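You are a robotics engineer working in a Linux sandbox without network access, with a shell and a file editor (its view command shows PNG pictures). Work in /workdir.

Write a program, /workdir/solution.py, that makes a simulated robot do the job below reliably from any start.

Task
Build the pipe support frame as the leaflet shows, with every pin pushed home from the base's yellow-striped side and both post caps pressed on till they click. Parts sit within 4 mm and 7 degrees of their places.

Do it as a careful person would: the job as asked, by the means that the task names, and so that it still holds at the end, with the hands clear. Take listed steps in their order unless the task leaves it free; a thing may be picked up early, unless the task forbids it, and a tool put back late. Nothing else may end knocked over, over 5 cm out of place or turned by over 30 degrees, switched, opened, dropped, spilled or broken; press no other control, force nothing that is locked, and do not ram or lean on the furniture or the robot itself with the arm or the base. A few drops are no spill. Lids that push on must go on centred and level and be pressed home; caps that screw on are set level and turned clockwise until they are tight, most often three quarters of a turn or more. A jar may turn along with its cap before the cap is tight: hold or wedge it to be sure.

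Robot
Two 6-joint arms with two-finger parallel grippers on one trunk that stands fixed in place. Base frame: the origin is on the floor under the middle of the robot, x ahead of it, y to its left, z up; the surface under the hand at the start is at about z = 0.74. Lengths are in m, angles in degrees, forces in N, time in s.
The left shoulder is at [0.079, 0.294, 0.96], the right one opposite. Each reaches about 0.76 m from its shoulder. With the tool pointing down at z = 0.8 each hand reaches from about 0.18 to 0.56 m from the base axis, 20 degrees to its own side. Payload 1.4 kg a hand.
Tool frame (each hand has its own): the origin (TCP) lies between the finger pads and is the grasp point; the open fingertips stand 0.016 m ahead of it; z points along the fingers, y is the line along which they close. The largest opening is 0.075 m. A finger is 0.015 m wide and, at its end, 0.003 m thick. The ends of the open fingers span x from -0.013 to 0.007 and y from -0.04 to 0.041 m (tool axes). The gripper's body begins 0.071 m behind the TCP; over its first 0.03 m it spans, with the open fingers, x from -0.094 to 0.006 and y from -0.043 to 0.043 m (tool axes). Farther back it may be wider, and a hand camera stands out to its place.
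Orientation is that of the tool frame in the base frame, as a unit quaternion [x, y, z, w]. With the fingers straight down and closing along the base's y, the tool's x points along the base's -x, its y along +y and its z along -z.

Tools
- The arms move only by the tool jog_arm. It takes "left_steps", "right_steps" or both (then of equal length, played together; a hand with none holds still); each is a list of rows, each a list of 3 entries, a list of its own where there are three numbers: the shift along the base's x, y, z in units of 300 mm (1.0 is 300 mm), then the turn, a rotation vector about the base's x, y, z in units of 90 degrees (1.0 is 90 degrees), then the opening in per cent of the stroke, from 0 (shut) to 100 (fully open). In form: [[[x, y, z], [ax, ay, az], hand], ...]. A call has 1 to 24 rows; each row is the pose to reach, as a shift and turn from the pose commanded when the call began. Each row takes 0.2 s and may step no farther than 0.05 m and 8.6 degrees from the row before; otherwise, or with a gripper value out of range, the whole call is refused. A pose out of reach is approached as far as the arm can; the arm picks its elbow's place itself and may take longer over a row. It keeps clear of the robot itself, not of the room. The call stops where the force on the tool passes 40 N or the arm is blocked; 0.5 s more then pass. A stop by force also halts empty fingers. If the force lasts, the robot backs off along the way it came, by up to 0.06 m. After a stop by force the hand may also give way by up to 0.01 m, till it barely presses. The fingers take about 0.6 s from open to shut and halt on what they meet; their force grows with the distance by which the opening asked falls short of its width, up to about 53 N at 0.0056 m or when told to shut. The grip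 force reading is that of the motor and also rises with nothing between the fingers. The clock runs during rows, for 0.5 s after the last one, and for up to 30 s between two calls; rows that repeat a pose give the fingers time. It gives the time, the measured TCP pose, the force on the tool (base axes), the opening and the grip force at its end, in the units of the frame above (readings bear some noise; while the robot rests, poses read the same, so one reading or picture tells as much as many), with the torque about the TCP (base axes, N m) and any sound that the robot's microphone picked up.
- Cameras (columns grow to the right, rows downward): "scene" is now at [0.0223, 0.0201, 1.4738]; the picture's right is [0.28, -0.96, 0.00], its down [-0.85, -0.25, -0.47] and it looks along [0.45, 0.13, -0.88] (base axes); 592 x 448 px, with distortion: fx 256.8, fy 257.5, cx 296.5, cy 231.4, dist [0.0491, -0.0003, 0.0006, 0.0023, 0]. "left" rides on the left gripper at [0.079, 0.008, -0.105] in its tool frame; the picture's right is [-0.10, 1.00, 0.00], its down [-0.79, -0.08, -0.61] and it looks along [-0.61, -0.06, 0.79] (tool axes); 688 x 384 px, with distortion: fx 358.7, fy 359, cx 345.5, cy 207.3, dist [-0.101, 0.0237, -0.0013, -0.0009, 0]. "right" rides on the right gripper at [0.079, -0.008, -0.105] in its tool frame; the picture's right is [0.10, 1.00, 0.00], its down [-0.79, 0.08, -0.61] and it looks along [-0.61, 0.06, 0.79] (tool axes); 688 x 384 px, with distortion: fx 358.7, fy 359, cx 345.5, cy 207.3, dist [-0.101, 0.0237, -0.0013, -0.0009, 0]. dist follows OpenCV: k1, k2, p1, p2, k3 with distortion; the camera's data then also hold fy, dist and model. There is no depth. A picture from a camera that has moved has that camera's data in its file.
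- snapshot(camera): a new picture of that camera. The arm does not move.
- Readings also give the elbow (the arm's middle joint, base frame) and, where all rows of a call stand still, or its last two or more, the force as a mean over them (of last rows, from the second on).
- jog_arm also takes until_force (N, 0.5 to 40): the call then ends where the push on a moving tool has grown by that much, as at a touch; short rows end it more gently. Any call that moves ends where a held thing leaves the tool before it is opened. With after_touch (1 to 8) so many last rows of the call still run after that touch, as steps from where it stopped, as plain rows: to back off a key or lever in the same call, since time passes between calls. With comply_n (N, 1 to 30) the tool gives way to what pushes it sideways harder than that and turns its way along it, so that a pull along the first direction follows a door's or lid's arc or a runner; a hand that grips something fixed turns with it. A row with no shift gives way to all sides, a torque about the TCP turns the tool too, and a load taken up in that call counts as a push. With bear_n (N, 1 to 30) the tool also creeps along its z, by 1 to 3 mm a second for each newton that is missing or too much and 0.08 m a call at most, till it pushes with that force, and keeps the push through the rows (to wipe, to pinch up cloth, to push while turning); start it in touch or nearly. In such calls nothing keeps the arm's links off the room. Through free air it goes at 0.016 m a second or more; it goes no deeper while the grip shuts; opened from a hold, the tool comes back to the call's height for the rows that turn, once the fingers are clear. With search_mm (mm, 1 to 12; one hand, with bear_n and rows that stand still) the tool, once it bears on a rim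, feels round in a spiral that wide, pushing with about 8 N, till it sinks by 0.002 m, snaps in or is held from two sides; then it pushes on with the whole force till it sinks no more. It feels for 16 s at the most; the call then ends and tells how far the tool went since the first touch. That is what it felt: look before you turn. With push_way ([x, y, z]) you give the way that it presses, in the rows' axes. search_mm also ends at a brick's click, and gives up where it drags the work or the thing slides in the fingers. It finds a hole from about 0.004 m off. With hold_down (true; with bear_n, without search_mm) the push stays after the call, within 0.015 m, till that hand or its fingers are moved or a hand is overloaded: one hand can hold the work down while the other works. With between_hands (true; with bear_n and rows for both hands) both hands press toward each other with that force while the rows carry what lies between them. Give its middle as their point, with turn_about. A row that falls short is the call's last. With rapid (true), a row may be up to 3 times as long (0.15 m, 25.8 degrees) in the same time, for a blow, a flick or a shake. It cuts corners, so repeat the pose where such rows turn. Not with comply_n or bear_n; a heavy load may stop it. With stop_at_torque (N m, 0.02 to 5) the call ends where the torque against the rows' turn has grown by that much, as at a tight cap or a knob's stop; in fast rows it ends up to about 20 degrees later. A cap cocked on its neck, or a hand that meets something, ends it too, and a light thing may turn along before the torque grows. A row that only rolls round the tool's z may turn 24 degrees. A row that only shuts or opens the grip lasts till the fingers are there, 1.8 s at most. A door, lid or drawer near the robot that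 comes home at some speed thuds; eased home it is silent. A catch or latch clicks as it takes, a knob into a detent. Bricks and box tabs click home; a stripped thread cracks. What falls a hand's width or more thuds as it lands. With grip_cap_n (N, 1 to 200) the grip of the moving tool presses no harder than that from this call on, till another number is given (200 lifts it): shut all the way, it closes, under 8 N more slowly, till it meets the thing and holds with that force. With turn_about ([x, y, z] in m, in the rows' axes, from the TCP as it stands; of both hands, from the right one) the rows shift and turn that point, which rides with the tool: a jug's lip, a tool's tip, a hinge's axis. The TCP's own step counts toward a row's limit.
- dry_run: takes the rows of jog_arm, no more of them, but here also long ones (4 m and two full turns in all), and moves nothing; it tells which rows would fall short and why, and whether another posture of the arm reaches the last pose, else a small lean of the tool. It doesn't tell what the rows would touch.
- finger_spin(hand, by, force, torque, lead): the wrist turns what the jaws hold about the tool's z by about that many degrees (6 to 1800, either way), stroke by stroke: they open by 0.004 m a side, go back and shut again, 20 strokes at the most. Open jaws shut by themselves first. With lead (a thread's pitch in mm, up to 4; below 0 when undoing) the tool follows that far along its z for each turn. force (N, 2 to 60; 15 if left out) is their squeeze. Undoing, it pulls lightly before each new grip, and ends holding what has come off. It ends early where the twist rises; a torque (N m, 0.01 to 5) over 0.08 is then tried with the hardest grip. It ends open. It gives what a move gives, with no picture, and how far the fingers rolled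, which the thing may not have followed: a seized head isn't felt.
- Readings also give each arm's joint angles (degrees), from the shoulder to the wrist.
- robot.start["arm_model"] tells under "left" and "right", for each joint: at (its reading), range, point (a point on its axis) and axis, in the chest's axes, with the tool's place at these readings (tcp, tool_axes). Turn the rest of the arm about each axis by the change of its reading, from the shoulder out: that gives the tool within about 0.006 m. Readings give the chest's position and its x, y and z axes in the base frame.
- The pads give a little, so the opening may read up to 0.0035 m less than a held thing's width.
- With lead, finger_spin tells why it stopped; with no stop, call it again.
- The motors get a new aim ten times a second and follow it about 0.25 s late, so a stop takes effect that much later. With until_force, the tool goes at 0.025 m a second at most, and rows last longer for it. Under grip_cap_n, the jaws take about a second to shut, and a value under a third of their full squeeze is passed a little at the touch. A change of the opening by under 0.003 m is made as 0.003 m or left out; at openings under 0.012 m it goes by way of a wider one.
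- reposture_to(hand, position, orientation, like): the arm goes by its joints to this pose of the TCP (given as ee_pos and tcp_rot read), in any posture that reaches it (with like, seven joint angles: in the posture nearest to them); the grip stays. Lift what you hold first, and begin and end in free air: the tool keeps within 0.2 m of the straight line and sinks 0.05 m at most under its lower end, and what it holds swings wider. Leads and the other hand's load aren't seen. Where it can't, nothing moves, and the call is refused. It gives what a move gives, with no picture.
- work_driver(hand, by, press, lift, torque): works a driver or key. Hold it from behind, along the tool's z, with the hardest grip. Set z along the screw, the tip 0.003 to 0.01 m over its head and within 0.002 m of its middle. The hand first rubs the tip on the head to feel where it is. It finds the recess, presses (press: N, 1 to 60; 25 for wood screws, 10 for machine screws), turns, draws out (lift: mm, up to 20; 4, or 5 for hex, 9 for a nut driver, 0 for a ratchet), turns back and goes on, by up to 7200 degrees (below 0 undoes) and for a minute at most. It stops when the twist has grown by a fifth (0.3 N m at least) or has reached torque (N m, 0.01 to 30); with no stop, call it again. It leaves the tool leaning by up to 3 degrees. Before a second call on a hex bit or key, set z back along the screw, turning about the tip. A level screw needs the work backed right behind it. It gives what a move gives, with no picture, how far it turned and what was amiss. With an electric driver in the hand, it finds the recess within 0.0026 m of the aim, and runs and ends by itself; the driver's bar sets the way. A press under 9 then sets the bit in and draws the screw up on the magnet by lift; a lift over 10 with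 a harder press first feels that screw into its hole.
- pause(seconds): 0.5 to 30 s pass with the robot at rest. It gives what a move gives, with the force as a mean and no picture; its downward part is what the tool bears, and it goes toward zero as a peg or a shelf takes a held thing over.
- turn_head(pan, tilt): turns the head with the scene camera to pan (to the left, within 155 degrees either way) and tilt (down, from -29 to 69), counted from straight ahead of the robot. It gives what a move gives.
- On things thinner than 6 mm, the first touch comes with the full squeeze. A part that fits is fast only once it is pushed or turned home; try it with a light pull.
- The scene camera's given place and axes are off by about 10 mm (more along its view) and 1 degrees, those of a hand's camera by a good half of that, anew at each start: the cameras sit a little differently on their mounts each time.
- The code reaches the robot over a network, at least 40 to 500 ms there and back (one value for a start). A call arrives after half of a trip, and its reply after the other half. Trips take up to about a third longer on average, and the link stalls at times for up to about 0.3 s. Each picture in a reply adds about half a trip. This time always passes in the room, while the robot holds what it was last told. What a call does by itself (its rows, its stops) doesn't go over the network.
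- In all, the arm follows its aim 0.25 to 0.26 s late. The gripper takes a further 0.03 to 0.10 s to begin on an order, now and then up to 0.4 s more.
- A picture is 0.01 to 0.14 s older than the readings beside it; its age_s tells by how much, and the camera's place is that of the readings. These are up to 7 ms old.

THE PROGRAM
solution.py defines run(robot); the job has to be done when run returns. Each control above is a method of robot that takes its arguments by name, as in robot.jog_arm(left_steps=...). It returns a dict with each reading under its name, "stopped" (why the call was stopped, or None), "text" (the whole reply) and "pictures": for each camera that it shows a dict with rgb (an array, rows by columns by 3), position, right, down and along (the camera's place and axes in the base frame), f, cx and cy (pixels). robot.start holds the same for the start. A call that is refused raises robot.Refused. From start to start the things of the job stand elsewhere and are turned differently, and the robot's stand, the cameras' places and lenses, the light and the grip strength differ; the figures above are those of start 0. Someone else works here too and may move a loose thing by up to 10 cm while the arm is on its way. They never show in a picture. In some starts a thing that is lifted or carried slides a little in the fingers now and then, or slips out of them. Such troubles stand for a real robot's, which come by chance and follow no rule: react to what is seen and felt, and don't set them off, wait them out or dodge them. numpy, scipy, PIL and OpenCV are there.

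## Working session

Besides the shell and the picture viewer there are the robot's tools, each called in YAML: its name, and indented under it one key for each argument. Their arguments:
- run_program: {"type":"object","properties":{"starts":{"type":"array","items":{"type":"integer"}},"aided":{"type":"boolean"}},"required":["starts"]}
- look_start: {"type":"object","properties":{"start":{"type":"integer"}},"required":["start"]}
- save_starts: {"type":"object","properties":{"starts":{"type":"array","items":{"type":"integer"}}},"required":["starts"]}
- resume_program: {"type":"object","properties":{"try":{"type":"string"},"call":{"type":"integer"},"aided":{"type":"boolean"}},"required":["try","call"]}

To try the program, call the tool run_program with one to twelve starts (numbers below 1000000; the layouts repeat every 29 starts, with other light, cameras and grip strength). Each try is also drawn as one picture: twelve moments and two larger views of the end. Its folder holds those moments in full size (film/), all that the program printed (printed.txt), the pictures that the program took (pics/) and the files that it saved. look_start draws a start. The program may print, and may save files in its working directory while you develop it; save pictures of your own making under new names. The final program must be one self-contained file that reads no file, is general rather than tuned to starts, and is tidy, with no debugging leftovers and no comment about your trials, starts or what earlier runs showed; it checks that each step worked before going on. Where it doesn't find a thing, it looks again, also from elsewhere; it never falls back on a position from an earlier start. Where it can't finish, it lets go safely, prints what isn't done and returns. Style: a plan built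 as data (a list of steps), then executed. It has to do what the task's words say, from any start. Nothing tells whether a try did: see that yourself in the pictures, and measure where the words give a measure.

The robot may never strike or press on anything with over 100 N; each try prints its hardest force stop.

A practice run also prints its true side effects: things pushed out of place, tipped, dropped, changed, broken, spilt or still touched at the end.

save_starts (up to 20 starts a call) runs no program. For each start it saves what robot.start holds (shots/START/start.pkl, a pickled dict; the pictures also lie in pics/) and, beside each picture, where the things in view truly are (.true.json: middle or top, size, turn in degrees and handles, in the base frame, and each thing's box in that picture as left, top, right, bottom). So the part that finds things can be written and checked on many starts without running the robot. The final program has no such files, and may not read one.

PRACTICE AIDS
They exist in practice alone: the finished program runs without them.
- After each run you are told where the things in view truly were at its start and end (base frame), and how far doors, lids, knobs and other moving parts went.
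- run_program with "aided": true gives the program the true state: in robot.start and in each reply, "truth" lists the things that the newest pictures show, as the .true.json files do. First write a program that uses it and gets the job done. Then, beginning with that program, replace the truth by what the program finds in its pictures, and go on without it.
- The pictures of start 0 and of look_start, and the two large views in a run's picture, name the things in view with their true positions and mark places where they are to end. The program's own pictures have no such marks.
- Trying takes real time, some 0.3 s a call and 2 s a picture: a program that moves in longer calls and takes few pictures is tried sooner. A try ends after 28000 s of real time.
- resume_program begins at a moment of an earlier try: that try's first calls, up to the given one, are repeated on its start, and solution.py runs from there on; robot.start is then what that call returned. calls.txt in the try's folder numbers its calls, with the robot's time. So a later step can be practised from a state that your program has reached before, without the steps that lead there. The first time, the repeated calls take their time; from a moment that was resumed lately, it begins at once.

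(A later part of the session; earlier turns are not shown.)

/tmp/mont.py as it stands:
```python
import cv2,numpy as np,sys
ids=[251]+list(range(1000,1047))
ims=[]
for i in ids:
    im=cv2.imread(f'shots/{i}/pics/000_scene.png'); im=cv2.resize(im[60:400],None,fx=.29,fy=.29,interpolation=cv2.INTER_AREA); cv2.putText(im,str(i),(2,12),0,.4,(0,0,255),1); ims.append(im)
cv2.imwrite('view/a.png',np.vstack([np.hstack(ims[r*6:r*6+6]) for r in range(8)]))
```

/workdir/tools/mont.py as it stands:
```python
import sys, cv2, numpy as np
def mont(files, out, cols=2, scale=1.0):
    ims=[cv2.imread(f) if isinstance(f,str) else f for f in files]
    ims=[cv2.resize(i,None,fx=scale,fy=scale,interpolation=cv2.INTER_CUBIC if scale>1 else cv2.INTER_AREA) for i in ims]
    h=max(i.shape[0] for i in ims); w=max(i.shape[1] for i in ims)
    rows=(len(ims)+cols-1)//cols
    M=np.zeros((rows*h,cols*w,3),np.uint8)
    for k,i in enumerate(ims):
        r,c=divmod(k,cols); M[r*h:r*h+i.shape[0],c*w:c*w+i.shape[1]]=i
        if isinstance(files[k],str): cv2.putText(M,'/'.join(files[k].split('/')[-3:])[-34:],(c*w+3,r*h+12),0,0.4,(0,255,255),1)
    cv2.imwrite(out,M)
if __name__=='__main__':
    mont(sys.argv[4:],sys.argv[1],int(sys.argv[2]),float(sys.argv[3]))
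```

```bash
cd /workdir; cat src/78_build*
```

```text
# ---------------------------------------------------------------- building the frame

@dataclass
class Fitting:
    """How a kind of part goes into its place. Lengths are in mm."""
    noses: list         # the points that go in first
    sure: float         # the doubt about them that will do for a try
    pitch: float        # between the spots that are tried when they miss
    enough: float       # how far short of home the part may be let go
    home: float         # how far short of home it may seem to be
    seated: np.ndarray  # how it may lie in its place
    forces: tuple       # the presses (N) that are tried in turn to bring it home


FITTINGS = {
    "post": Fitting([(0, 0, 0)], 1.3, 4, 20, 2.5, spread((0.7, 0.7, 2), (0.8, 0.8, 1.5)), (4, 8)),
    "pin": Fitting([(PIN_TIP, 0, 0)], 0.8, 3, 12, 1.5, spread((3, 0.7, 0.7), (0.1, 1.5, 1.5)), (4, 8, 12)),
    "bar": Fitting([(-POST_X, 0, 0), (POST_X, 0, 0)], 0.5, 1.5, 14, 2, spread((1, 1, 2), (2, 0.7, 0.5)), (4, 8)),
    "cradle": Fitting([(0, 0, 0)], 0.8, 3, 6, 2, spread((1.5, 1, 2), (2, 1, 2)), (4, 8)),
    "cap": Fitting([(0, 0, 0)], 0.6, 1.8, 5.5, 3, spread((1, 1, 2), (2, 2, 2)), (30, 34, 36)),
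}
PERCHED = "cradle", "cap"
ASKEW = 7, 2.8, 6
SHOVED = spread((1.5, 1.5, 0.01), (0.01, 0.01, 0.7))
ROCKED = spread((0.2, 0.2, 0.01), (0.3, 0.3, 0.3))
# Where the frame may be built: x, how far aside from midway between the racks, and how far turned to that side.
SITES = [*((x, y, skew) for x in (0.445, 0.46, 0.43)
           for y, skew in ((0.03, 8), (0, 8), (0.045, 0), (-0.03, 8), (0.02, 18))),
         *itertools.product((0.437, 0.424, 0.416), (0.03, 0), (8, 3))]
EASY = 20
AROUND = [radius * np.array([np.cos(a * DEG), np.sin(a * DEG)])
          for radius, first in ((1, 0), (1.75, 30)) for a in first + np.array([0, 180, 60, 240, 120, 300])]


class Builder(Handler):
    def __init__(self, bench, slots):
        super().__init__(bench)
        self.slots = slots

    @property
    def base(self):
        return self.bench.base

    def goal(self, slot):
        """Where the slot truly is, going by the parts that lead to it."""
        place = slot.place
        leaders = [self.belief.means[leader.part] for leader in slot.led_by]
        if len(leaders) == 1:
            place = leaders[0] @ inverse(slot.led_by[0].place) @ place
        elif leaders:
            left, right = (apply(leader, POST_LENGTH * MM * EZ) for leader in leaders)
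            turn = np.arctan2(*(right - left)[1::-1])
            place = pose((*(left + right)[:2] / 2, place[2, 3]), EZ * turn)
        return self.bench.place(self.base) @ place

    def way(self, slot):
        return self.bench.place(self.base)[:3, :3] @ slot.way

    def leaders(self, slot):
        return [leader.part for leader in slot.led_by] or [self.base]

    def around(self, slot):
        return [self.base, *(leader.part for leader in slot.led_by)]

    # ------------------------------------------------------------ getting ready

    def ease(self, place):
        """What the hardest places would cost the hands with the base standing at place; inf if one is out of reach."""
        loose = [thing for thing in self.bench.things if thing.loose]
        arms, standing = self.bench.arms, [(place, self.base.shape.bulk)]
        room = self.bench.gap_to_fixtures(self.base, place)
        total = 0 if room > BERTH else EASY * BERTH / room if room > BERTH / 2 else np.inf
        for slot in self.slots:
            goal, way, grips = place @ slot.place, place[:3, :3] @ slot.way, GRIPS[slot.kind]
            if slot.kind != "cap" and np.isfinite(total):
                obstacles = self.bench.obstacles(but=[self.base, *loose], more=standing)
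                total += min((put_costs(arm, grips, goal @ grips.twins, way, slot.travel, obstacles, grips.costs < 1.8)
                              + grips.costs[:, None]).min() for arm in arms)
            if slot.kind == "pin" and np.isfinite(total):
                pushes = PUSHES["pin"]
                goals = goal @ pushes.twins
                costs = (put_costs(arm, pushes, goals, way, 0.02, obstacles, pushes.every) for arm in arms)
                total += 0 if any(np.isfinite(cost).any() for cost in costs) else np.inf
            standing.append((goal, SHAPES[slot.kind].bulk))
        return total

    def sites(self):
        """The poses (x, y, yaw) in which the frame can be built: the easy ones first, and first of all the base's."""
        place = self.bench.place(self.base)
        own = [(*place[:2, 3], heading(place))] if abs(wrap(heading(place) + 90)) < 30 else []
        middle = np.mean([self.bench.place(rack)[1, 3] for rack in self.bench.of_kind("rack")])
        side, hard = np.sign(middle), []
        for site in own + [(x, middle + side * y, -90 - side * skew) for x, y, skew in SITES]:
            cost = self.ease(flat_pose(*site))
            if cost < EASY:
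                yield site
            elif np.isfinite(cost):
                hard.append((cost, site))
        yield from (site for _, site in sorted(hard))

    def set_up_base(self):
        """Brings the base's striped side round to the robot, with free room about it."""
        if any(slot.part for slot in self.slots):
            return
        mover = Mover(self.bench, self.base)
        for site in self.sites():
            hauls = [] if mover.stands_at(site) else mover.plan(site)
            if hauls is not None:
                break
        else:
            raise Setback("the hands can't bring the base to where there is room to build")
        self.work_area = [(flat_pose(*site), WORK_AREA)]
        self.clear(mover.swept(hauls))
        for haul in hauls:
            mover.haul(haul)
        if not mover.stands_at(site):
            raise Setback("the base hasn't reached its place")

    # ------------------------------------------------------------ bringing a part

    def costs_at(self, slot, but):
        """What each arm's holds cost at the slot, by hold and twin. An arm that has failed there costs more."""
        grips, least = GRIPS[slot.kind], 0 if self.tight else LEEWAY
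        return {arm: put_costs(arm, grips, self.goal(slot) @ grips.twins, self.way(slot), slot.travel,
                               self.bench.obstacles(arm, but, arms=False), grips.every, least) + 2 * slot.tried_by[arm]
                for arm in self.bench.arms}

    def best_grasp(self, slot, parts, costs, but=()):
        later = {arm: cost.min(axis=1) for arm, cost in costs.items()}
        grasps = filter(None, (self.choose(part, later, but=but) for part in parts))
        return min(grasps, key=lambda g: g.cost + 3 * gap(self.bench.place(g.part), self.goal(slot))[0], default=None)

    def room_for(self, slot, arm, hold, costs):
        """The boxes that the hand and its load pass through at the slot."""
        grips = GRIPS[slot.kind]
        goal = self.goal(slot) @ grips.twins[costs[arm][hold].argmin()]
        tools = put_sweeps(goal[None], self.way(slot), slot.travel, grips.holds[[hold]])[0, 0]
        return arm.swept(tools) + [(tool @ inverse(grips.holds[hold]), SHAPES[slot.kind].bulk) for tool in tools]

    def fetch(self, slot):
        """Takes up a part for the slot, making room or laying it anew if need be; gives the arm that holds it."""
        self.tight = False
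        for _ in range(6):
            parts = [part for part in self.bench.of_kind(slot.kind) if part.loose]
            if not parts:
                raise Setback(f"no {slot.kind} is to be seen")
            costs = self.costs_at(slot, parts)
            if grasp := self.best_grasp(slot, parts, costs):
                self.take(grasp)
                return grasp.arm
            others = [part for part in self.bench.things if part.loose and part.kind != slot.kind]
            ideal = self.costs_at(slot, parts + others)
            if grasp := self.best_grasp(slot, parts, ideal, others):
                room = self.room_for(slot, grasp.arm, grasp.hold, ideal) + grasp.arm.swept(self.approach(grasp))
                self.clear(room, parts)
            elif not self.lay_anew(parts, {arm: cost.min(axis=1) for arm, cost in ideal.items()}):
                if self.tight:
                    self.shove_out(parts)
                    break
                self.tight = True
        raise Setback(f"no {slot.kind} can be taken")

    def tool_for(self, arm, slot, twin, short):
        """The tool's pose with its load short of home by so many m."""
        return pose(-self.way(slot) * short) @ self.goal(slot) @ twin @ inverse(self.belief.means[arm.load])

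    def best_twin(self, arm, slot):
        twins, hold = GRIPS[slot.kind].twins, inverse(self.belief.means[arm.load])
        sweeps = put_sweeps(self.goal(slot) @ twins, self.way(slot), slot.travel, hold[None])[0]
        cost = arm.rate(sweeps, self.bench.obstacles(arm, arms=False), arm.width + 8, least=0)
        if np.isinf(cost.min()):
            raise Setback(f"the {slot.kind} sits badly in the fingers")
        return twins[(cost + 0.3 * np.abs(sweeps[:, 0, 2, 1])).argmin()]

    # ------------------------------------------------------------ putting it in

    def misfits(self, arm, slot):
        """For each nose of the load, the guess of how it stands to the nearest part that it is to meet."""
        found = []
        for nose in FITTINGS[slot.kind].noses:
            here = self.bench.guess(arm.load) @ pose(np.array(nose) * MM)
            leader = min(self.leaders(slot), key=lambda part: gap(self.bench.place(part), here.mean)[0])
            there = self.bench.guess(leader)
            found.append((there @ (inverse(there.mean) @ here.mean)).inverse() @ here)
        return found

    def doubts_at_mouth(self, arm, slot):
        across = np.eye(6)
        along = self.bench.place(arm.load)[:3, :3].T @ self.way(slot)
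        across[:3, :3] -= 0.7 * np.outer(along, along)
        return [size_of(across @ self.belief.doubt(guess) @ across.T) for guess in self.misfits(arm, slot)]

    def watch(self, eyes, arm, slot):
        """Looks at the load and the frame; gives whether the load sits as it did, and what was seen of the frame."""
        pictures = [self.bench.snap(eye) for eye in eyes]
        for _ in range(2):
            seen = {self.bench.measure(picture, thing) for picture in pictures for thing in self.around(slot)}
            if False not in seen:
                break
            self.belief.loosen(self.base, 4 * SHOVED)
        return self.check_load(arm, pictures), seen

    def line_up(self, arm, slot, twin, wary):
        """Holds the load just before the slot's mouth, with the other hand's camera helping where need be.

        After a miss, that camera has the last word if it alone shows both the load and the frame.
        """
        helper, fitting = self.bench.other(arm), FITTINGS[slot.kind]
        steady_before, seen_before = self.watch([arm], arm, slot)
        arm.settle(self.tool_for(arm, slot, twin, slot.travel + 9 * MM), 1.5)
        steady, seen = self.watch([arm], arm, slot)
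        steady, seen, eyes = steady and steady_before and not wary, seen | seen_before, [helper, arm]
        if wary and True not in seen:
            self.loosen_load(arm, GRIPPED)
            eyes = [helper]
        for _ in range(2):
            doubts = self.doubts_at_mouth(arm, slot)
            if max(doubts) < fitting.sure * MM and steady and True in seen:
                break
            point = apply(self.bench.place(arm.load), np.array(fitting.noses[np.argmax(doubts)]) * MM)
            later = arm.bodies(arm.solve(self.tool_for(arm, slot, twin, 0)))
            view = self.bench.best_view(helper, point, [arm.load, *self.leaders(slot)], self.misfits(arm, slot), later)
            if view is None:
                break
            helper.reopen(STROKE)
            helper.travel(view)
            steady, more = self.watch(eyes, arm, slot)
            seen |= more
        if False in seen and True not in seen:
            self.base.credit = 0
            raise Setback("the frame isn't where it was")

    def feed(self, arm, slot):
        """Slides the load in, and tries a little aside or aslant where it is held up; gives how far short it stays.

        A load that has jammed and doesn't come back out is left where it is, to be pressed home.
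        """
        fitting, way = FITTINGS[slot.kind], self.way(slot)
        twin = self.best_twin(arm, slot)
        arm.travel(self.tool_for(arm, slot, twin, slot.travel + HOVER))
        across = np.linalg.svd(way[None])[2][1:]
        mouth = slot.travel - np.arange(-0.5, 10, 2.5) * MM
        marks = np.r_[mouth[mouth > 0], beads(max(mouth[-1], 0), 0, 0.007)[1:], -np.arange(2, 8, 2) * MM]
        asides, slants, aside, slant = itertools.cycle(AROUND), itertools.cycle(AROUND), np.zeros(2), np.zeros(2)
        for attempt in range(len(AROUND) + 2):
            self.line_up(arm, slot, twin, attempt > 0)
            noses = apply(self.belief.means[arm.load], np.array(fitting.noses) * MM)
            pivot = pose(apply(self.tool_for(arm, slot, twin, slot.travel), noses.mean(axis=0)))
            change = pivot @ pose(aside @ across * fitting.pitch * MM, slant @ across * 2.5 * DEG) @ inverse(pivot)
            goal, along = change @ self.tool_for(arm, slot, twin, 0), change[:3, :3] @ way
            arm.run_up(goal, along, slot.travel + 2.5 * MM)
            arm.retreat = pose(-along * (slot.travel + HOVER)) @ goal
            short = arm.probe(goal, along, marks, noses)
            if short < fitting.enough * MM:
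                return short
            at_mouth = short > slot.travel - 0.014
            try:
                arm.back_out()
            except Setback:
                if at_mouth:
                    raise
                return arm.short_of(goal, along, noses)
            self.loosen_load(arm, GRIPPED)
            for leader in slot.led_by:
                self.belief.loosen(leader.part, ROCKED)
            if attempt and at_mouth:
                aside = next(asides)
            elif attempt:
                slant = next(slants)
        raise Setback(f"the {slot.kind} doesn't go in")

    def seat(self, slot, short):
        """Takes the slot's part to sit so far short of home, unless it has sunk, and the base to have been jarred."""
        place, short = inverse(self.bench.place(self.base)) @ self.goal(slot), max(short, 0)
        sunk = -slot.way[2] * short / 2
        doubt = FITTINGS[slot.kind].seated + spread((0, 0, sunk / MM), 0)
        self.bench.put(slot.part, self.base, pose(slot.way * (sunk - short)) @ place, doubt)
        self.belief.loosen(self.base, SHOVED)

    def mount(self, slot):
        """Fills a slot and makes sure that the part is home."""
        if not slot.part:
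            arm = self.fetch(slot)
            slot.tried_by[arm] += 1
            self.bench.clicked = False
            short = self.feed(arm, slot)
            self.bench.other(arm).park()
            arm.set_grip(arm.width + 9)
            slot.part, arm.retreat = arm.load, None
            self.seat(slot, short)
            arm.withdraw()
        self.secure(slot)

    # ------------------------------------------------------------ making sure

    def inspect(self, slot, views):
        """Gives how far the part in a slot is short of home, aside (both in mm) and turned (degrees); None if unseen.

        It is looked at from elsewhere than some views, to which the new ones are added.
        """
        part, around = slot.part, self.around(slot)
        point = self.bench.place(part)[:3, 3] + (0.12 * EZ if slot.kind == "post" else 0)
        near, far = sorted(self.bench.arms, key=lambda arm: np.linalg.norm(arm.tool[:3, 3] - point))
        for arm in (near, near, far):
            self.bench.other(arm).park()
            view = self.bench.best_view(arm, point, [part, *around], [self.belief[part]], unlike=views)
            if view is not None:
                views.append(view)
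                arm.reopen(STROKE)
                arm.travel(view)
                if self.bench.look(arm, part, 6 * FITTINGS[slot.kind].seated, around):
                    off = step_between(self.goal(slot), self.bench.place(part))
                    way = slot.place[:3, :3].T @ slot.way
                    aside = np.linalg.norm(np.cross(off[:3], way))
                    return -off[:3] @ way / MM, aside / MM, np.linalg.norm(off[3:]) / DEG
        return None

    def examine(self, slot):
        """Inspects a part; gives how far it is short of home and turned. Two bad findings out of three give it up."""
        views, good, bad, expected = [], [], 0, self.belief.means[slot.part]
        doubt = np.maximum(FITTINGS[slot.kind].seated, np.diag(np.diag(self.belief.doubt(self.belief[slot.part]))))
        while bad < 2:
            found = self.inspect(slot, views) or ((0, 0, 0) if self.clicked(slot) else None)
            if found and (slot.kind not in PERCHED or self.clicked(slot) or all(np.less(found, ASKEW))):
                good.append(found)
                if len(good) > bad:
                    return np.mean(good, axis=0)[::2]
            else:
                bad += 1
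            self.bench.put(slot.part, self.base, expected, doubt)
        self.vacate(slot)
        raise Setback(f"the {slot.name} doesn't sit in its place")

    def clicked(self, slot):
        return slot.kind == "cap" and self.bench.clicked

    def press(self, slot, force):
        """Pushes a part towards home with the fingertips, no harder than force."""
        part, pushes, way = slot.part, PUSHES[slot.kind], self.way(slot)
        place = self.bench.place(part)
        short = max((self.goal(slot) - place)[:3, 3] @ way, 0)
        homes = pose(way * short) @ place @ pushes.twins
        options = []
        for arm in self.bench.arms:
            obstacles = self.bench.obstacles(arm, [part], arms=False)
            costs = put_costs(arm, pushes, homes, way, short + 5 * MM, obstacles, pushes.every)
            costs += pushes.costs[:, None] + np.linalg.norm(arm.tool[:3, 3] - place[:3, 3])
            options.append((costs.min(), arm, *np.unravel_index(costs.argmin(), costs.shape)))
        cost, arm, hold, twin = min(options, key=lambda option: option[0])
        if np.isinf(cost):
            raise Setback(f"no finger reaches the {slot.name}")
        goal = homes[twin] @ pushes.holds[hold]
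        self.bench.other(arm).park()
        arm.reopen(pushes.widths[hold])
        arm.travel(pose(-way * (short + 5 * MM + HOVER)) @ goal)
        arm.retreat = arm.tool
        arm.run_up(goal, way, short + 5 * MM)
        short = arm.probe(goal, way, np.arange(short + 2 * MM, -0.012, -2.5 * MM), [FINGERTIP])
        touch = pose(-way * short) @ goal
        for push in np.arange(4, 1.8 * force, 4):
            felt = arm.push(arm.lean(touch, apply(touch, FINGERTIP), push * way), way)
            if self.bench.clicked or min(push, felt) >= force or gap(arm.tool, touch)[0] > (4 + 0.35 * push) * MM:
                break
        arm.swing(arm.solve(touch), touching=True, rows=3)
        arm.back_out()
        self.seat(slot, short)

    def vacate(self, slot):
        """Gives up the part in a slot. One that may still be perched there is felt for and taken off."""
        part, slot.part = slot.part, None
        self.bench.put(part, None, shift(z=5 * MM) @ self.goal(slot), spread(0, 0))
        grasp = slot.kind in PERCHED and self.choose(part)
        if grasp:
            self.pluck(grasp)
        else:
            self.bench.lose(part)

    def secure(self, slot):
        """Inspects a part and presses it till it is home."""
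        fitting = FITTINGS[slot.kind]
        for force in (*fitting.forces, None):
            short, turned = self.examine(slot)
            if short < (fitting.home if force else 3) and turned < 6 and (self.clicked(slot) or slot.kind != "cap"):
                return
            if force:
                self.press(slot, force)
        raise Setback(f"the {slot.name} isn't home")

    def let_go(self):
        """Frees both hands, puts down what they hold, and parks them."""
        for arm in self.bench.arms:
            if arm.load and arm.width < 8:
                self.bench.lose(arm.load)
            if not arm.load and arm.opening < arm.width:
                arm.set_grip(arm.width + 12)
            if arm.retreat is not None:
                arm.back_out()
        for arm in sorted(self.bench.arms, key=lambda arm: bool(arm.load)):
            if arm.load:
                arm.load.distrust()
                self.unload(arm)
            if not arm.parked and arm.room(self.bench.obstacles(arm), arm.joints)[0] < 0.025:
                arm.withdraw()
            arm.park()
```

```bash
cd /workdir; ls runs/076_start527; ls runs/076_start527/pics | tail -12; tail -25 runs/076_start527/calls.txt | cut -c1-400
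```

```text
calls.txt
film
film.png
pics
printed.txt
solution.py
433_left.json
433_left.png
436_left.json
436_left.png
450_left.json
450_left.png
454_left.json
454_left.png
465_left.json
465_left.png
472_left.json
472_left.png
410 590.2 s jog_arm
411 590.4 s snapshot
412 591.7 s jog_arm
413 592.5 s jog_arm
414 593.6 s jog_arm
415 594.4 s jog_arm
416 595.3 s jog_arm
417 596.2 s jog_arm
418 597.0 s jog_arm
419 597.9 s jog_arm
420 598.9 s jog_arm
421 600.1 s jog_arm
422 600.3 s snapshot
423 601.7 s jog_arm
424 602.5 s jog_arm
425 603.5 s jog_arm
426 604.3 s jog_arm
427 605.1 s jog_arm
428 606.0 s jog_arm
429 606.1 s snapshot
430 607.5 s jog_arm
431 608.3 s jog_arm
432 609.2 s jog_arm
433 610.1 s jog_arm
434 611.2 s pause
```

View /workdir/runs/076_start527/film.png

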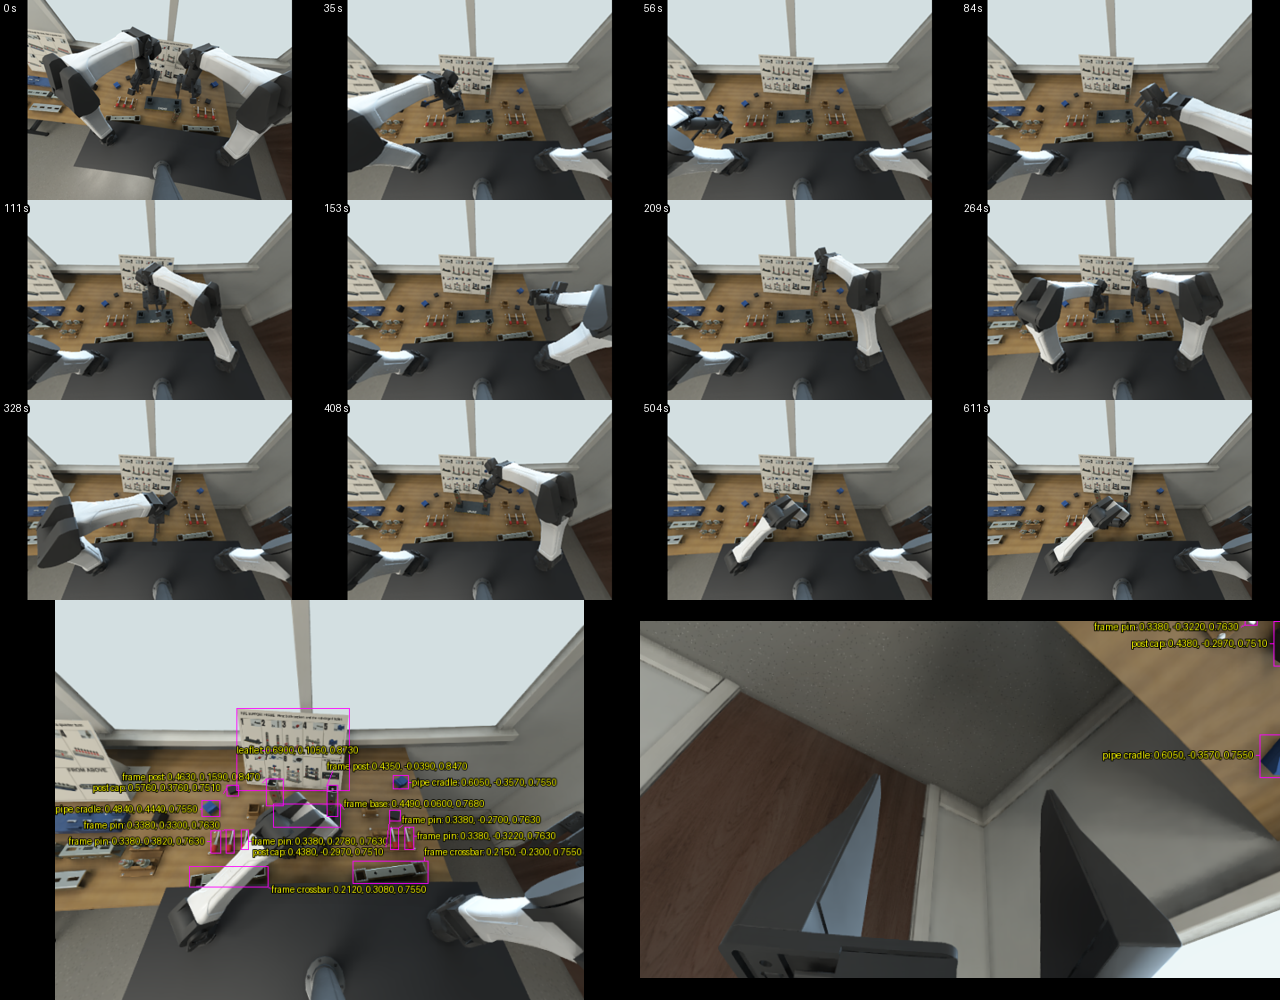

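```bash
cd /workdir; cat src/55_bench*; cat tools/dv; cat tools/n; ls runs/076_start527/pics | grep png | tr '\n' ' '
```

```text
# ---------------------------------------------------------------- the bench: things, arms and cameras

FIT_FLOOR = spread(0.3, 0.1)
MOUNT_DOUBT = spread((5, 4, 6), 0.6)
NUDGED = spread((25, 25, 0.3), (0.05, 0.05, 12))
SUPPORT = {"base": 0.5, "post": 0.5, "bar": 0.5, "pin": 0.5, "cradle": 0.55, "cap": 0.5, "rack": 0.4, "holder": 0.4,
           "leaflet": 0.5}
CONVINCING = 9


def size_of(cov):
    """How far off, in m, a point some 2 cm from a pose's origin may be."""
    return np.sqrt(np.diag(cov) @ [1, 1, 1, 4e-4, 4e-4, 4e-4] / 3)


class Thing:
    """A thing on the bench. The belief holds its pose in its parent's axes: an arm's, the base's, or the room's.

    Its credit is 1 once it has been seen from close by, and falls below 0 when it is missed.
    """

    def __init__(self, kind):
        self.kind, self.shape, self.parent, self.credit = kind, SHAPES[kind], None, 0
        self.lie, self.tried = None, []

    @property
    def loose(self):
        return self.parent is None and self.kind in GRIPS

    def distrust(self):
        self.credit = min(self.credit, 0)


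class Bench:
    def __init__(self, robot):
        self.robot, self.belief, self.rng = robot, Belief(), np.random.default_rng(0)
        self.things, self.keep_out, self.caution, self.clicked = [], [], 1.6, False
        self.arms = [Arm(self, "left", 1), Arm(self, "right", -1)]
        carriers = {"scene": None, **{arm.name: arm for arm in self.arms}}
        self.lenses = {name: Picture(robot.start["pictures"][name], arm) for name, arm in carriers.items()}
        self.table_edges = None
        self.belief.set("scene", np.eye(4), spread((6, 6, 11), 0.9))
        for arm in self.arms:
            arm.take_in(robot.start)
            arm.command = arm.joints
            near_enough = Fit(arm.reading, np.diag([1 / 0.007 ** 2] * 3 + [0] * 3))
            self.belief.learn(arm.guess(), near_enough, FIT_FLOOR)

    def other(self, arm):
        return self.arms[arm is self.arms[0]]

    def of_kind(self, kind):
        return [thing for thing in self.things if thing.kind == kind]

    @property
    def base(self):
        if not self.of_kind("base"):
            raise Setback("the base isn't to be seen")
        return self.of_kind("base")[0]

    def guess(self, thing):
        if isinstance(thing, Arm):
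            return thing.guess()
        return self.guess(thing.parent) @ self.belief[thing] if thing.parent else self.belief[thing]

    def place(self, thing):
        if isinstance(thing, Arm):
            return thing.tool
        return self.place(thing.parent) @ self.belief.means[thing] if thing.parent else self.belief.means[thing]

    def put(self, thing, parent, place, cov):
        """From now on the thing stands at place in its parent's axes."""
        for arm in self.arms:
            arm.load = thing if arm is parent else None if arm.load is thing else arm.load
        thing.parent = parent
        self.belief.set(thing, place, cov)
        if thing not in self.things:
            self.things.append(thing)
        return thing

    def lose(self, thing):
        """Forgets a thing that is no longer where it was."""
        self.put(thing, None, np.eye(4), spread(0, 0))
        self.things.remove(thing)

    def bodies(self, things):
        return [(self.place(thing), thing.shape.bulk) for thing in things]

    def obstacles(self, arm=None, but=(), more=(), arms=True):
        """All that the arm has to keep clear of, but for some things, and with more bodies."""
        bodies = self.bodies(thing for thing in self.things if thing not in but and not (arm and thing.parent is arm))
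        others = self.other(arm).bodies() if arm and arms else []
        return Obstacles([(np.eye(4), ROOM), *self.keep_out, *bodies, *others, *more])

    def table_room(self, points):
        """How far inside the job's part of the table top some points lie."""
        return -(points[..., :2] @ self.table_edges[:, :2].T + self.table_edges[:, 2]).max(axis=-1)

    def gap_to_fixtures(self, thing, places):
        """The least room between a thing at some places and all that is not to be moved."""
        fixtures = self.bodies(other for other in self.things if not (other.parent or other.loose or other is thing))
        return Obstacles(self.keep_out + fixtures).room([(places.reshape(-1, 4, 4), thing.shape.skin, 0)]).min()

    def loose_in(self, bodies, within=0.012):
        """The loose parts that lie in or close by some boxes."""
        obstacles = Obstacles(bodies)
        return [part for part in self.things
                if part.loose and obstacles.room([(self.place(part)[None], part.shape.skin, 0)])[0] < within]

    def bumped(self, arms):
        """Some hands have met what they weren't to meet, which may have shifted the base or the parts round them."""
        for part in self.loose_in([arm.bodies()[0] for arm in arms], 0.04):
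            part.distrust()
        for base in self.of_kind("base"):
            self.belief.loosen(base, NUDGED / 25)

    def jog(self, paths, touching=False):
        """Leads arms through equally long runs of postures. Unless they are touching, their trims follow their lag."""
        count = len(next(iter(paths.values())))
        for first in range(0, count, 22):
            pieces = {arm: path[first:first + 22] for arm, path in paths.items()}
            reply = self.robot.jog_arm(**{arm.name + "_steps": arm.rows(piece) for arm, piece in pieces.items()})
            self.clicked |= any(sound in str(reply.get("heard")) for sound in ("snap", "click"))
            for arm in self.arms:
                arm.take_in(reply)
            cut_short = reply["stopped"] or any("hand out of reach" in key for key in reply)
            for arm, piece in pieces.items():
                arm.command = piece[-1] + arm.trim
                if cut_short:
                    arm.take_in(self.robot.pause(seconds=0.5))
                    arm.command, arm.trim = arm.joints, np.zeros(6)
                elif first + 22 >= count and not touching:
                    way = unit((arm.readings(arm.command)[0] - arm.reading)[:3, 3])
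                    arm.take_up_lag(free=arm.push(reply, way) < HELD_UP)
            if reply["stopped"]:
                self.bumped(paths)
                raise Setback(reply["stopped"])
            if cut_short:
                break
        return reply

    # ------------------------------------------------------------ seeing

    def snap(self, arm=None):
        """A picture by a hand's camera, or by the scene camera."""
        name = arm.name if arm else "scene"
        picture = self.lenses[name] = Picture(self.robot.snapshot(camera=name)["pictures"][name], arm)
        return picture

    def eye(self, picture):
        return picture.arm.camera() if picture.arm else self.belief.fixed(picture.given) @ self.belief["scene"]

    def screens(self, arm, but=()):
        """What may stand between the arm's camera and a thing, other than its own hand."""
        found = [(self.place(thing), thing.shape.solids, 0.8 * MM) for thing in self.things if thing not in but]
        for other in self.arms:
            if other is not arm:
                limbs = other.bodies()[1:]
                found.append((other.tool, hand_solids(round(other.width)), 3 * MM))
                found += [(place, [Solid(list(itertools.product(*bulk[0])))], 0) for place, bulk in limbs]
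        return found + [(np.eye(4), [STAND], 3 * MM)]

    def screen_off(self, picture, camera, screens, place, shape, slack=0.0):
        """Tells the picture which of the screens may hide a shape at place from a camera."""
        back = inverse(camera)
        picture.blockers = []
        if picture.arm:
            hand = inverse(self.belief.means[picture.arm, "camera"])
            picture.blockers.append((hand, hand_solids(round(picture.arm.width)), 1.2 * MM))
        target = apply(back @ place, shape.skin)
        seen = picture.project(target)
        low, high, far = seen.min(axis=0) - 8 - slack, seen.max(axis=0) + 8 + slack, target[:, 2].max()
        for where, solids, margin in screens:
            corners = apply(back @ where, np.vstack([solid.corners for solid in solids]))
            pixels = picture.project(corners)
            if corners[:, 2].min() < far and corners[:, 2].max() > 0 and (
                    corners[:, 2].min() < 0.02 or ((pixels.max(axis=0) > low) & (pixels.min(axis=0) < high)).all()):
                picture.blockers.append((back @ where, solids, margin))

    def match(self, picture, thing, slack=0):
        """Fits a thing in a picture; slack is the covariance of a move that it may have made."""
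        eye = self.eye(picture)
        guess = eye.inverse() @ self.guess(thing)
        self.screen_off(picture, eye.mean, self.screens(picture.arm, [thing]), self.place(thing), thing.shape, 40)
        return fit(picture, thing.shape, guess.mean, self.belief.doubt(guess) + FIT_FLOOR + slack)

    def measure(self, picture, thing):
        """Refines a thing's pose from a picture. Gives None if too little of it shows, else whether it is there."""
        found = self.match(picture, thing)
        if found.points < 12 + 15 * found.freedom:
            return None
        if found.support < SUPPORT[thing.kind] or found.worth < SUPPORT[thing.kind] - 0.04 or found.surprise > 30:
            return False
        self.belief.learn(self.eye(picture).inverse() @ self.guess(thing), found, FIT_FLOOR)
        return True

    def follow(self, pictures, thing, slack):
        """Looks whether a thing has made a move of covariance slack, and takes that over. Gives whether it has."""
        means, start = self.belief.means, self.belief.means[thing]
        back = start @ inverse(self.place(thing))
        options = [back @ self.eye(picture).mean @ self.match(picture, thing, slack).place for picture in pictures]
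        least, scores, evidence = SUPPORT[thing.kind], [], []
        for option in (start, *options):
            means[thing] = option
            fits = [self.match(picture, thing, 0 if option is start else slack / 100) for picture in pictures]
            scores.append(np.mean([found.worth * found.points / (found.points + 10) for found in fits]))
            evidence.append(sum(found.evidence(least) for found in fits))
        best = int(np.argmax(scores[1:]))
        moved = scores[1 + best] > max(scores[0] + 0.08, least - 0.05) and evidence[1 + best] > evidence[0] + CONVINCING
        means[thing] = options[best] if moved else start
        if moved:
            self.belief.loosen(thing, slack / 10)
        return moved

    def measure_hand(self, arm, pictures):
        """Learns how the camera sits on the hand, from the two pictures in which the fingers show best."""
        fits = []
        for picture in pictures:
            picture.blockers = []
            fits.append(fit(picture, hand_shape(round(arm.width)), inverse(MOUNTS[arm.name]), MOUNT_DOUBT, 4))
        for found in sorted(fits, key=lambda found: found.support)[-2:]:
            if found.support > 0.6:
                self.belief.learn(self.belief[arm, "camera"].inverse(), found, spread((0.7, 0.3, 1.2), 0.3))

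    def look(self, arm, thing, slack, landmarks=()):
        """Takes a picture and measures a thing that may have moved by slack; gives whether it was seen."""
        picture = self.snap(arm)
        for landmark in landmarks:
            self.measure(picture, landmark)
        self.follow([picture], thing, slack)
        if self.measure(picture, thing):
            return True
        self.belief.loosen(thing, slack / 10)
        return bool(self.measure(picture, thing))

    def viewpoints(self, arm, point, distances, more=()):
        """Tool poses, free to take, from which the arm's camera has a point in the part that the fingers leave open."""
        mount = self.belief.means[arm, "camera"]
        yaws = np.arange(-100, 101, 25) - 25 * arm.side + self.rng.uniform(-12, 12)
        tools = np.array([pose(point) @ tool_turn(yaw, pitch) @ pose(-apply(mount, unit([0, -0.22, 1]) * distance))
                          for yaw in yaws for pitch in (-15, 0, 15, 30, 45) for distance in distances])
        obstacles, margin = self.obstacles(arm, more=more), self.caution * 0.018
        cost = sum(arm.rate(tools[:, None], obstacles, opening, margin, 2 * margin) for opening in (STROKE, 20))
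        joints = arm.solve(tools)
        return tools[np.isfinite(cost) & (np.abs(joints[:, 5]) < 100) & (joints[:, 2] > STRETCHED + 4)]

    def best_view(self, arm, point, things, wanted, more=(), unlike=()):
        """The tool pose, unlike some, from which a look at the things leaves least doubt about the wanted guesses."""
        tools = self.viewpoints(arm, point, (0.17, 0.23, 0.31), more)
        tools = tools[[all(gap(tool, other)[1] > 20 for other in unlike) for tool in tools]] if len(tools) else tools
        tools = tools[self.rng.permutation(len(tools))[:36]]
        picture, mount = self.lenses[arm.name], self.belief.means[arm, "camera"]
        guesses = [self.guess(thing) for thing in things]
        screens = [self.screens(arm, [thing]) for thing in things]
        here, best = arm.joints, (np.inf, None)
        for tool, joints in zip(tools, arm.solve(tools)):
            arm.joints = joints
            eye = arm.camera().inverse()
            arm.joints = here
            slopes, noises = [], []
            for thing, guess, screen in zip(things, guesses, screens):
                self.screen_off(picture, tool @ mount, screen, guess.mean, thing.shape)
                outline = Outline(picture, thing.shape, (eye @ guess).mean)
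                if len(outline.at) >= 20:
                    jacobian = outline.jacobian()
                    slopes.append((eye @ guess).slope)
                    noises.append(np.linalg.inv((jacobian.T * outline.weight) @ jacobian + np.eye(6)) + FIT_FLOOR)
            if slopes:
                left = [self.belief.doubt_after(guess, np.vstack(slopes), block_diag(*noises)) for guess in wanted]
                score = max(map(size_of, left)) * (1 + 0.3 * np.linalg.norm((joints - here) * LEVERS))
                best = min(best, (score, tool), key=lambda pair: pair[0])
        return best[1]
#!/bin/bash
cd /workdir; tools/build.sh tools/tail.py tools/svlog.py tools/svrep.py "$@"; tools/py -c "compile(open('solution.py').read(),'s','exec')"
#!/bin/bash
# tools/n RUNDIR from to [all]
if [ -z "$4" ]; then grep -v "   fit " /workdir/runs/$1/notes.txt; else cat /workdir/runs/$1/notes.txt; fi | awk -F'[][]' -v a=$2 -v b=$3 '($2>=a && $2<=b)' | cut -c1-170
000_left.png 000_right.png 000_scene.png 008_scene.png 011_left.png 014_left.png 016_left.png 022_left.png 024_left.png 028_left.png 034_right.png 039_right.png 044_right.png 050_right.png 053_right.png 057_right.png 060_right.png 063_right.png 067_right.png 070_right.png 072_right.png 075_right.png 079_left.png 081_left.png 088_right.png 092_right.png 104_right.png 107_right.png 118_right.png 120_right.png 124_right.png 132_right.png 135_right.png 147_right.png 151_left.png 155_right.png 177_left.png 179_right.png 188_left.png 191_left.png 194_left.png 201_left.png 203_left.png 206_left.png 230_left.png 238_right.png 241_right.png 250_right.png 253_right.png 255_right.png 280_right.png 291_left.png 294_left.png 304_left.png 309_left.png 312_left.png 322_left.png 324_left.png 338_left.png 340_left.png 359_left.png 361_left.png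 379_left.png 383_left.png 401_left.png 404_left.png 420_left.png 422_left.png 433_left.png 436_left.png 450_left.png 454_left.png 465_left.png 472_left.png 
```

```bash
cd /workdir; P=runs/076_start527/pics; tools/py tools/mont.py /tmp/m527.png 3 0.62 $P/322_left.png $P/324_left.png $P/338_left.png $P/359_left.png $P/379_left.png $P/401_left.png $P/420_left.png $P/450_left.png $P/472_left.png; sed -n 270,412p runs/076_start527/calls.txt | awk '{printf "%s:%s:%s ", $1,$2,substr($4,1,2)}'; cat $P/472_left.json; cat tools/tail.py | head -120
```

```text
270:471.1:jo 271:471.3:sn 272:472.4:jo 273:473.2:jo 274:473.4:sn 275:474.5:jo 276:475.4:jo 277:476.3:jo 278:477.1:jo 279:477.9:jo 280:478.8:jo 281:479.6:jo 282:480.7:jo 283:480.9:sn 284:482.0:jo 285:482.2:sn 286:483.3:jo 287:484.1:jo 288:485.0:jo 289:485.8:jo 290:486.9:jo 291:487.7:jo 292:488.7:jo 293:489.6:jo 294:490.4:jo 295:491.2:jo 296:492.1:jo 297:493.1:jo 298:494.2:jo 299:494.3:sn 300:495.5:jo 301:495.6:sn 302:496.8:jo 303:497.6:jo 304:498.4:jo 305:499.3:jo 306:500.3:jo 307:501.3:jo 308:502.1:jo 309:502.9:jo 310:504.0:jo 311:504.8:jo 312:505.7:jo 313:506.5:jo 314:507.4:jo 315:508.2:jo 316:509.1:jo 317:510.2:jo 318:511.2:jo 319:511.3:sn 320:512.5:jo 321:512.7:sn 322:513.9:jo 323:514.7:jo 324:515.7:jo 325:516.6:jo 326:517.6:jo 327:518.5:jo 328:519.3:jo 329:520.1:jo 330:521.2:jo 331:522.0:jo 332:522.9:jo 333:523.7:jo 334:524.5:jo 335:525.4:jo 336:526.2:jo 337:527.1:jo 338:528.3:jo 339:528.4:sn 340:529.8:jo 341:530.7:jo 342:530.8:sn 343:532.0:jo 344:532.8:jo 345:533.6:jo 346:534.5:jo 347:535.5:jo 348:536.4:jo 349:537.2:jo 350:538.0:jo 351:539.1:jo 352:540.0:jo 353:540.8:jo 354:541.6:jo 355:542.5:jo 356:543.3:jo 357:544.2:jo 358:545.0:jo 359:546.2:jo 360:546.4:sn 361:547.8:jo 362:548.6:jo 363:548.8:sn 364:549.9:jo 365:550.7:jo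 366:551.6:jo 367:552.4:jo 368:553.5:jo 369:554.3:jo 370:555.1:jo 371:556.0:jo 372:556.8:jo 373:557.8:jo 374:558.6:jo 375:559.5:jo 376:560.5:jo 377:561.8:jo 378:561.9:sn 379:563.3:jo 380:563.4:sn 381:564.6:jo 382:565.4:jo 383:566.2:jo 384:567.1:jo 385:567.9:jo 386:568.8:jo 387:569.7:jo 388:570.5:jo 389:571.6:jo 390:572.8:jo 391:572.9:sn 392:574.3:jo 393:575.2:jo 394:575.3:sn 395:576.5:jo 396:577.5:jo 397:578.6:jo 398:579.7:jo 399:580.8:jo 400:581.6:jo 401:582.4:jo 402:583.3:jo 403:584.1:jo 404:585.0:jo 405:585.8:jo 406:586.6:jo 407:587.9:jo 408:588.0:sn 409:589.4:jo 410:590.2:jo 411:590.4:sn 412:591.7:jo {"position": [0.4096, 0.0459, 0.8298], "right": [-0.0318, -0.2926, -0.9557], "down": [-0.9358, -0.3271, 0.1313], "along": [-0.3511, 0.8985, -0.2634], "f": 358.7, "cx": 345.5, "cy": 207.3, "fy": 359.0, "dist": [-0.101, 0.0237, -0.0013, -0.0009, 0], "model": "radial", "age_s": 0.025}

# ---- development only
import pickle, time, traceback, zlib
np.set_printoptions(precision=2, suppress=True, linewidth=200)
KIND={'frame base':'base','frame post':'post','frame crossbar':'bar','frame pin':'pin','pipe cradle':'cradle','post cap':'cap'}
CALLS=[]; NOTES=[]; FITS=[]; BENCH=[]; EYES={}
def note(*a): NOTES.append(f'[{len(CALLS)}] '+' '.join(str(x) for x in a))
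class Logged:
    def __init__(s,robot): s.robot=robot; s.start=robot.start; s.Refused=robot.Refused
    def __getattr__(s,name):
        def call(**kw):
            r=getattr(s.robot,name)(**kw); CALLS.append((name,kw,r))
            extra=[l for l in r['text'].split('\n') if any(w in l for w in ('heard','stopped','reach','thud','left the'))and not l.startswith('stops so far')]
            if extra: note('!!',extra)
            if name=='snapshot' and 'truth' in r and BENCH: compare(r['truth'])
            return r
        return call
def true_pose(t):
    k=KIND[t['name']]; h={'pin':0,'base':.0285,'post':.095,'bar':.015,'cradle':.015,'cap':.0115}[k]
    P=pose(t['centre'])@spin(EZ,t['yaw'])
    if k=='pin': return P@spin(EZ,90)@spin(EY,t['tilt']-90)
    return P@spin(EX,t['tilt'])@shift(z=-h)
MID={'pin':0,'base':.0285,'post':.095,'bar':.015,'cradle':.015,'cap':.0115}
LAST={}
def compare(T):
    b=BENCH[0]
    for arm in b.arms:
        if arm.load:
            P=b.place(arm.load)@shift(z=MID[arm.load.kind]); c=[t for t in T if KIND.get(t['name'])==arm.load.kind]
            if c:
                t=min(c,key=lambda t:np.linalg.norm(t['centre']-P[:3,3]))
                ax=P[:3,0 if arm.load.kind=='pin' else 2]
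                note('     truth-belief',arm.load.kind,((t['centre']-P[:3,3])/MM).round(0),'tilt',t['tilt'],round(np.degrees(np.arccos(ax[2])),1),'yaw',t['yaw'],round(heading(P)-90*(arm.load.kind=='pin'),1))
def mmdeg(s): return np.r_[s[:3]/MM,s[3:]/DEG].round(1)
_match=Bench.match
def match(self,picture,thing,slack=0):
    eye=self.eye(picture); prior=(eye.inverse()@self.guess(thing)).mean
    f=_match(self,picture,thing,slack); EYES[picture.call]=eye.mean
    if f.points>=12:
        FITS.append(dict(call=picture.call,kind=thing.kind,prior=prior,place=f.place,support=f.support,points=f.points,surprise=f.surprise,wide=np.ndim(slack)>0,held=isinstance(thing.parent,Arm),eye=picture.arm and picture.arm.name,blockers=[(p,[x.corners for x in so],m) for p,so,m in picture.blockers]))
        if not np.ndim(slack): note('   fit',picture.call+1,picture.arm and picture.arm.name,thing.kind,'held' if isinstance(thing.parent,Arm) else '',f'n{f.points} sup {f.support:.2f} sur {f.surprise:.1f} fr {f.freedom:.1f}'+(' FEW' if f.points<12+15*f.freedom else ''),mmdeg(step_between(prior,f.place)))
    return f
Bench.match=match
_snap=Bench.snap
def snap(self,arm=None):
    p=_snap(self,arm); p.call=len(CALLS)-1; return p
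Bench.snap=snap
_follow=Bench.follow
def follow(self,pictures,thing,slack):
    a=self.belief.means[thing]; m=_follow(self,pictures,thing,slack)
    if m: note('  MOVED',thing.kind,mmdeg(step_between(a,self.belief.means[thing])))
    return m
Bench.follow=follow
def traced(cls,name,show=lambda *a:'',after=None):
    old=getattr(cls,name)
    def new(self,*a,**k):
        if show: note(name,show(self,*a))
        r=old(self,*a,**k)
        if after: note(' ',name,'->',after(self,r,*a))
        return r
    setattr(cls,name,new)
xyz=lambda g:g[:3,3].round(3).tolist()
traced(Arm,'travel',lambda s,g,*a:f'{s.name} {xyz(g)}')
traced(Arm,'probe',None,lambda s,r,g,w,*a:f'short {r/MM:.1f} side {(np.cross((g-s.tool)[:3,3],w)/MM).round(1)}')
traced(Arm,'lean',None,lambda s,r,t,p,f:f'{np.linalg.norm(f):.0f} N read {r[s.name+"_wrist_force"]} off {mmdeg(step_between(t,s.tool))}')
traced(Handler,'take',lambda s,g:f'{g.arm.name} {g.part.kind} cost {g.cost:.1f} hold {g.hold} {(GRIPS[g.part.kind].holds[g.hold]@pose(PAD))[:3,3]*1000} lean {np.degrees(np.arccos(-GRIPS[g.part.kind].holds[g.hold][2,2])):.0f} twin {g.twin} cant {g.cant} way {g.way}')
traced(Handler,'drag_out',lambda s,p:p.kind,lambda s,r,p:f'{r} {xyz(s.bench.place(p))}')
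traced(Handler,'set_down',lambda s,a,p:f'{a.load.kind} {xyz(p)}')
traced(Builder,'mount',lambda s,sl:'======== '+sl.name)
traced(Builder,'inspect',None,lambda s,r,sl,*a:f'{sl.name} {r and np.round(r,1)}')
traced(Builder,'doubts_at_mouth',None,lambda s,r,*a:np.round(np.array(r)/MM,2))
traced(Builder,'ease',None,lambda s,r,p:f'{xyz(p)} {heading(p):.0f} {r:.1f}')
traced(Mover,'haul',lambda s,h:f'======== {xyz(h.path[0])} {heading(h.path[0]):.0f} to {xyz(h.path[-1])} {heading(h.path[-1]):.0f}',lambda s,r,h:f'{xyz(s.bench.place(s.base))} {heading(s.bench.place(s.base)):.1f}')
traced(Mover,'felt',None,lambda s,r,h:r.round(3).tolist())
_print=print
SAID=[]
def print(*a):
    note('PRINT',*a); t=' '.join(map(str,a)).replace(' up with its striped side to the robot','')[:85]
    if (t not in SAID and len(SAID)<6) or t.startswith(('Not','The')): _print(f'[{len(CALLS)}]',t.replace('fit the ','').replace(' mm in the','')[:70])
    SAID.append(t)
_init=Bench.__init__
def init(self,robot): _init(self,robot); BENCH.append(self)
Bench.__init__=init
def dump():
    for n,k,r in CALLS:
        for p in r.get('pictures',{}).values():
            if n!='snapshot': p.pop('rgb',None)
    pickle.dump(dict(calls=CALLS,fits=FITS,eyes=EYES),open('log.pkl','wb')); open('notes.txt','w').write('\n'.join(NOTES)+'\n')
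_run=run
def run(robot):
    t0=time.process_time()
    try: _run(Logged(robot))
    except Exception: note(traceback.format_exc()); _print(traceback.format_exc()[-600:])
    finally: _print('cpu',round(time.process_time()-t0),'calls',len(CALLS)); dump()
BUILDER=[]; DUMPS=[0]
_binit=Builder.__init__
def binit(self,*a): _binit(self,*a); BUILDER.append(self)
Builder.__init__=binit
class _P(pickle.Pickler):
    def persistent_id(s,o):
        if isinstance(o,Shape): return ([k for k,v in SHAPES.items() if v is o]+[None])[0] and 'S:'+[k for k,v in SHAPES.items() if v is o][0]
        if isinstance(o,Logged): return 'robot'
        if isinstance(o,type) and o.__name__ in globals() and globals()[o.__name__] is o and o.__module__==Arm.__module__: return 'C:'+o.__name__
        if type(o).__name__=='function' and o.__name__=='<lambda>': return 'lambda'
_sinit=Setback.__init__
def sinit(self,*a):
    Exception.__init__(self,*a)
    if DUMPS[0]<20 and BUILDER:
        import sys
        DUMPS[0]+=1; loc={k:v for k,v in sys._getframe(1).f_locals.items() if not callable(v) and type(v).__name__!='generator'}
        try: _P(open(f'state_{len(CALLS)}.pkl','wb')).dump((BUILDER[0],loc))
        except Exception as e: note('dump failed',e)
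Setback.__init__=sinit
_sg=Arm.set_grip
def sg(self,opening,touching=False):
    _sg(self,opening,touching)
    if opening==0 and touching: note('  pinch',self.name,round(self.width,1))
Arm.set_grip=sg
```

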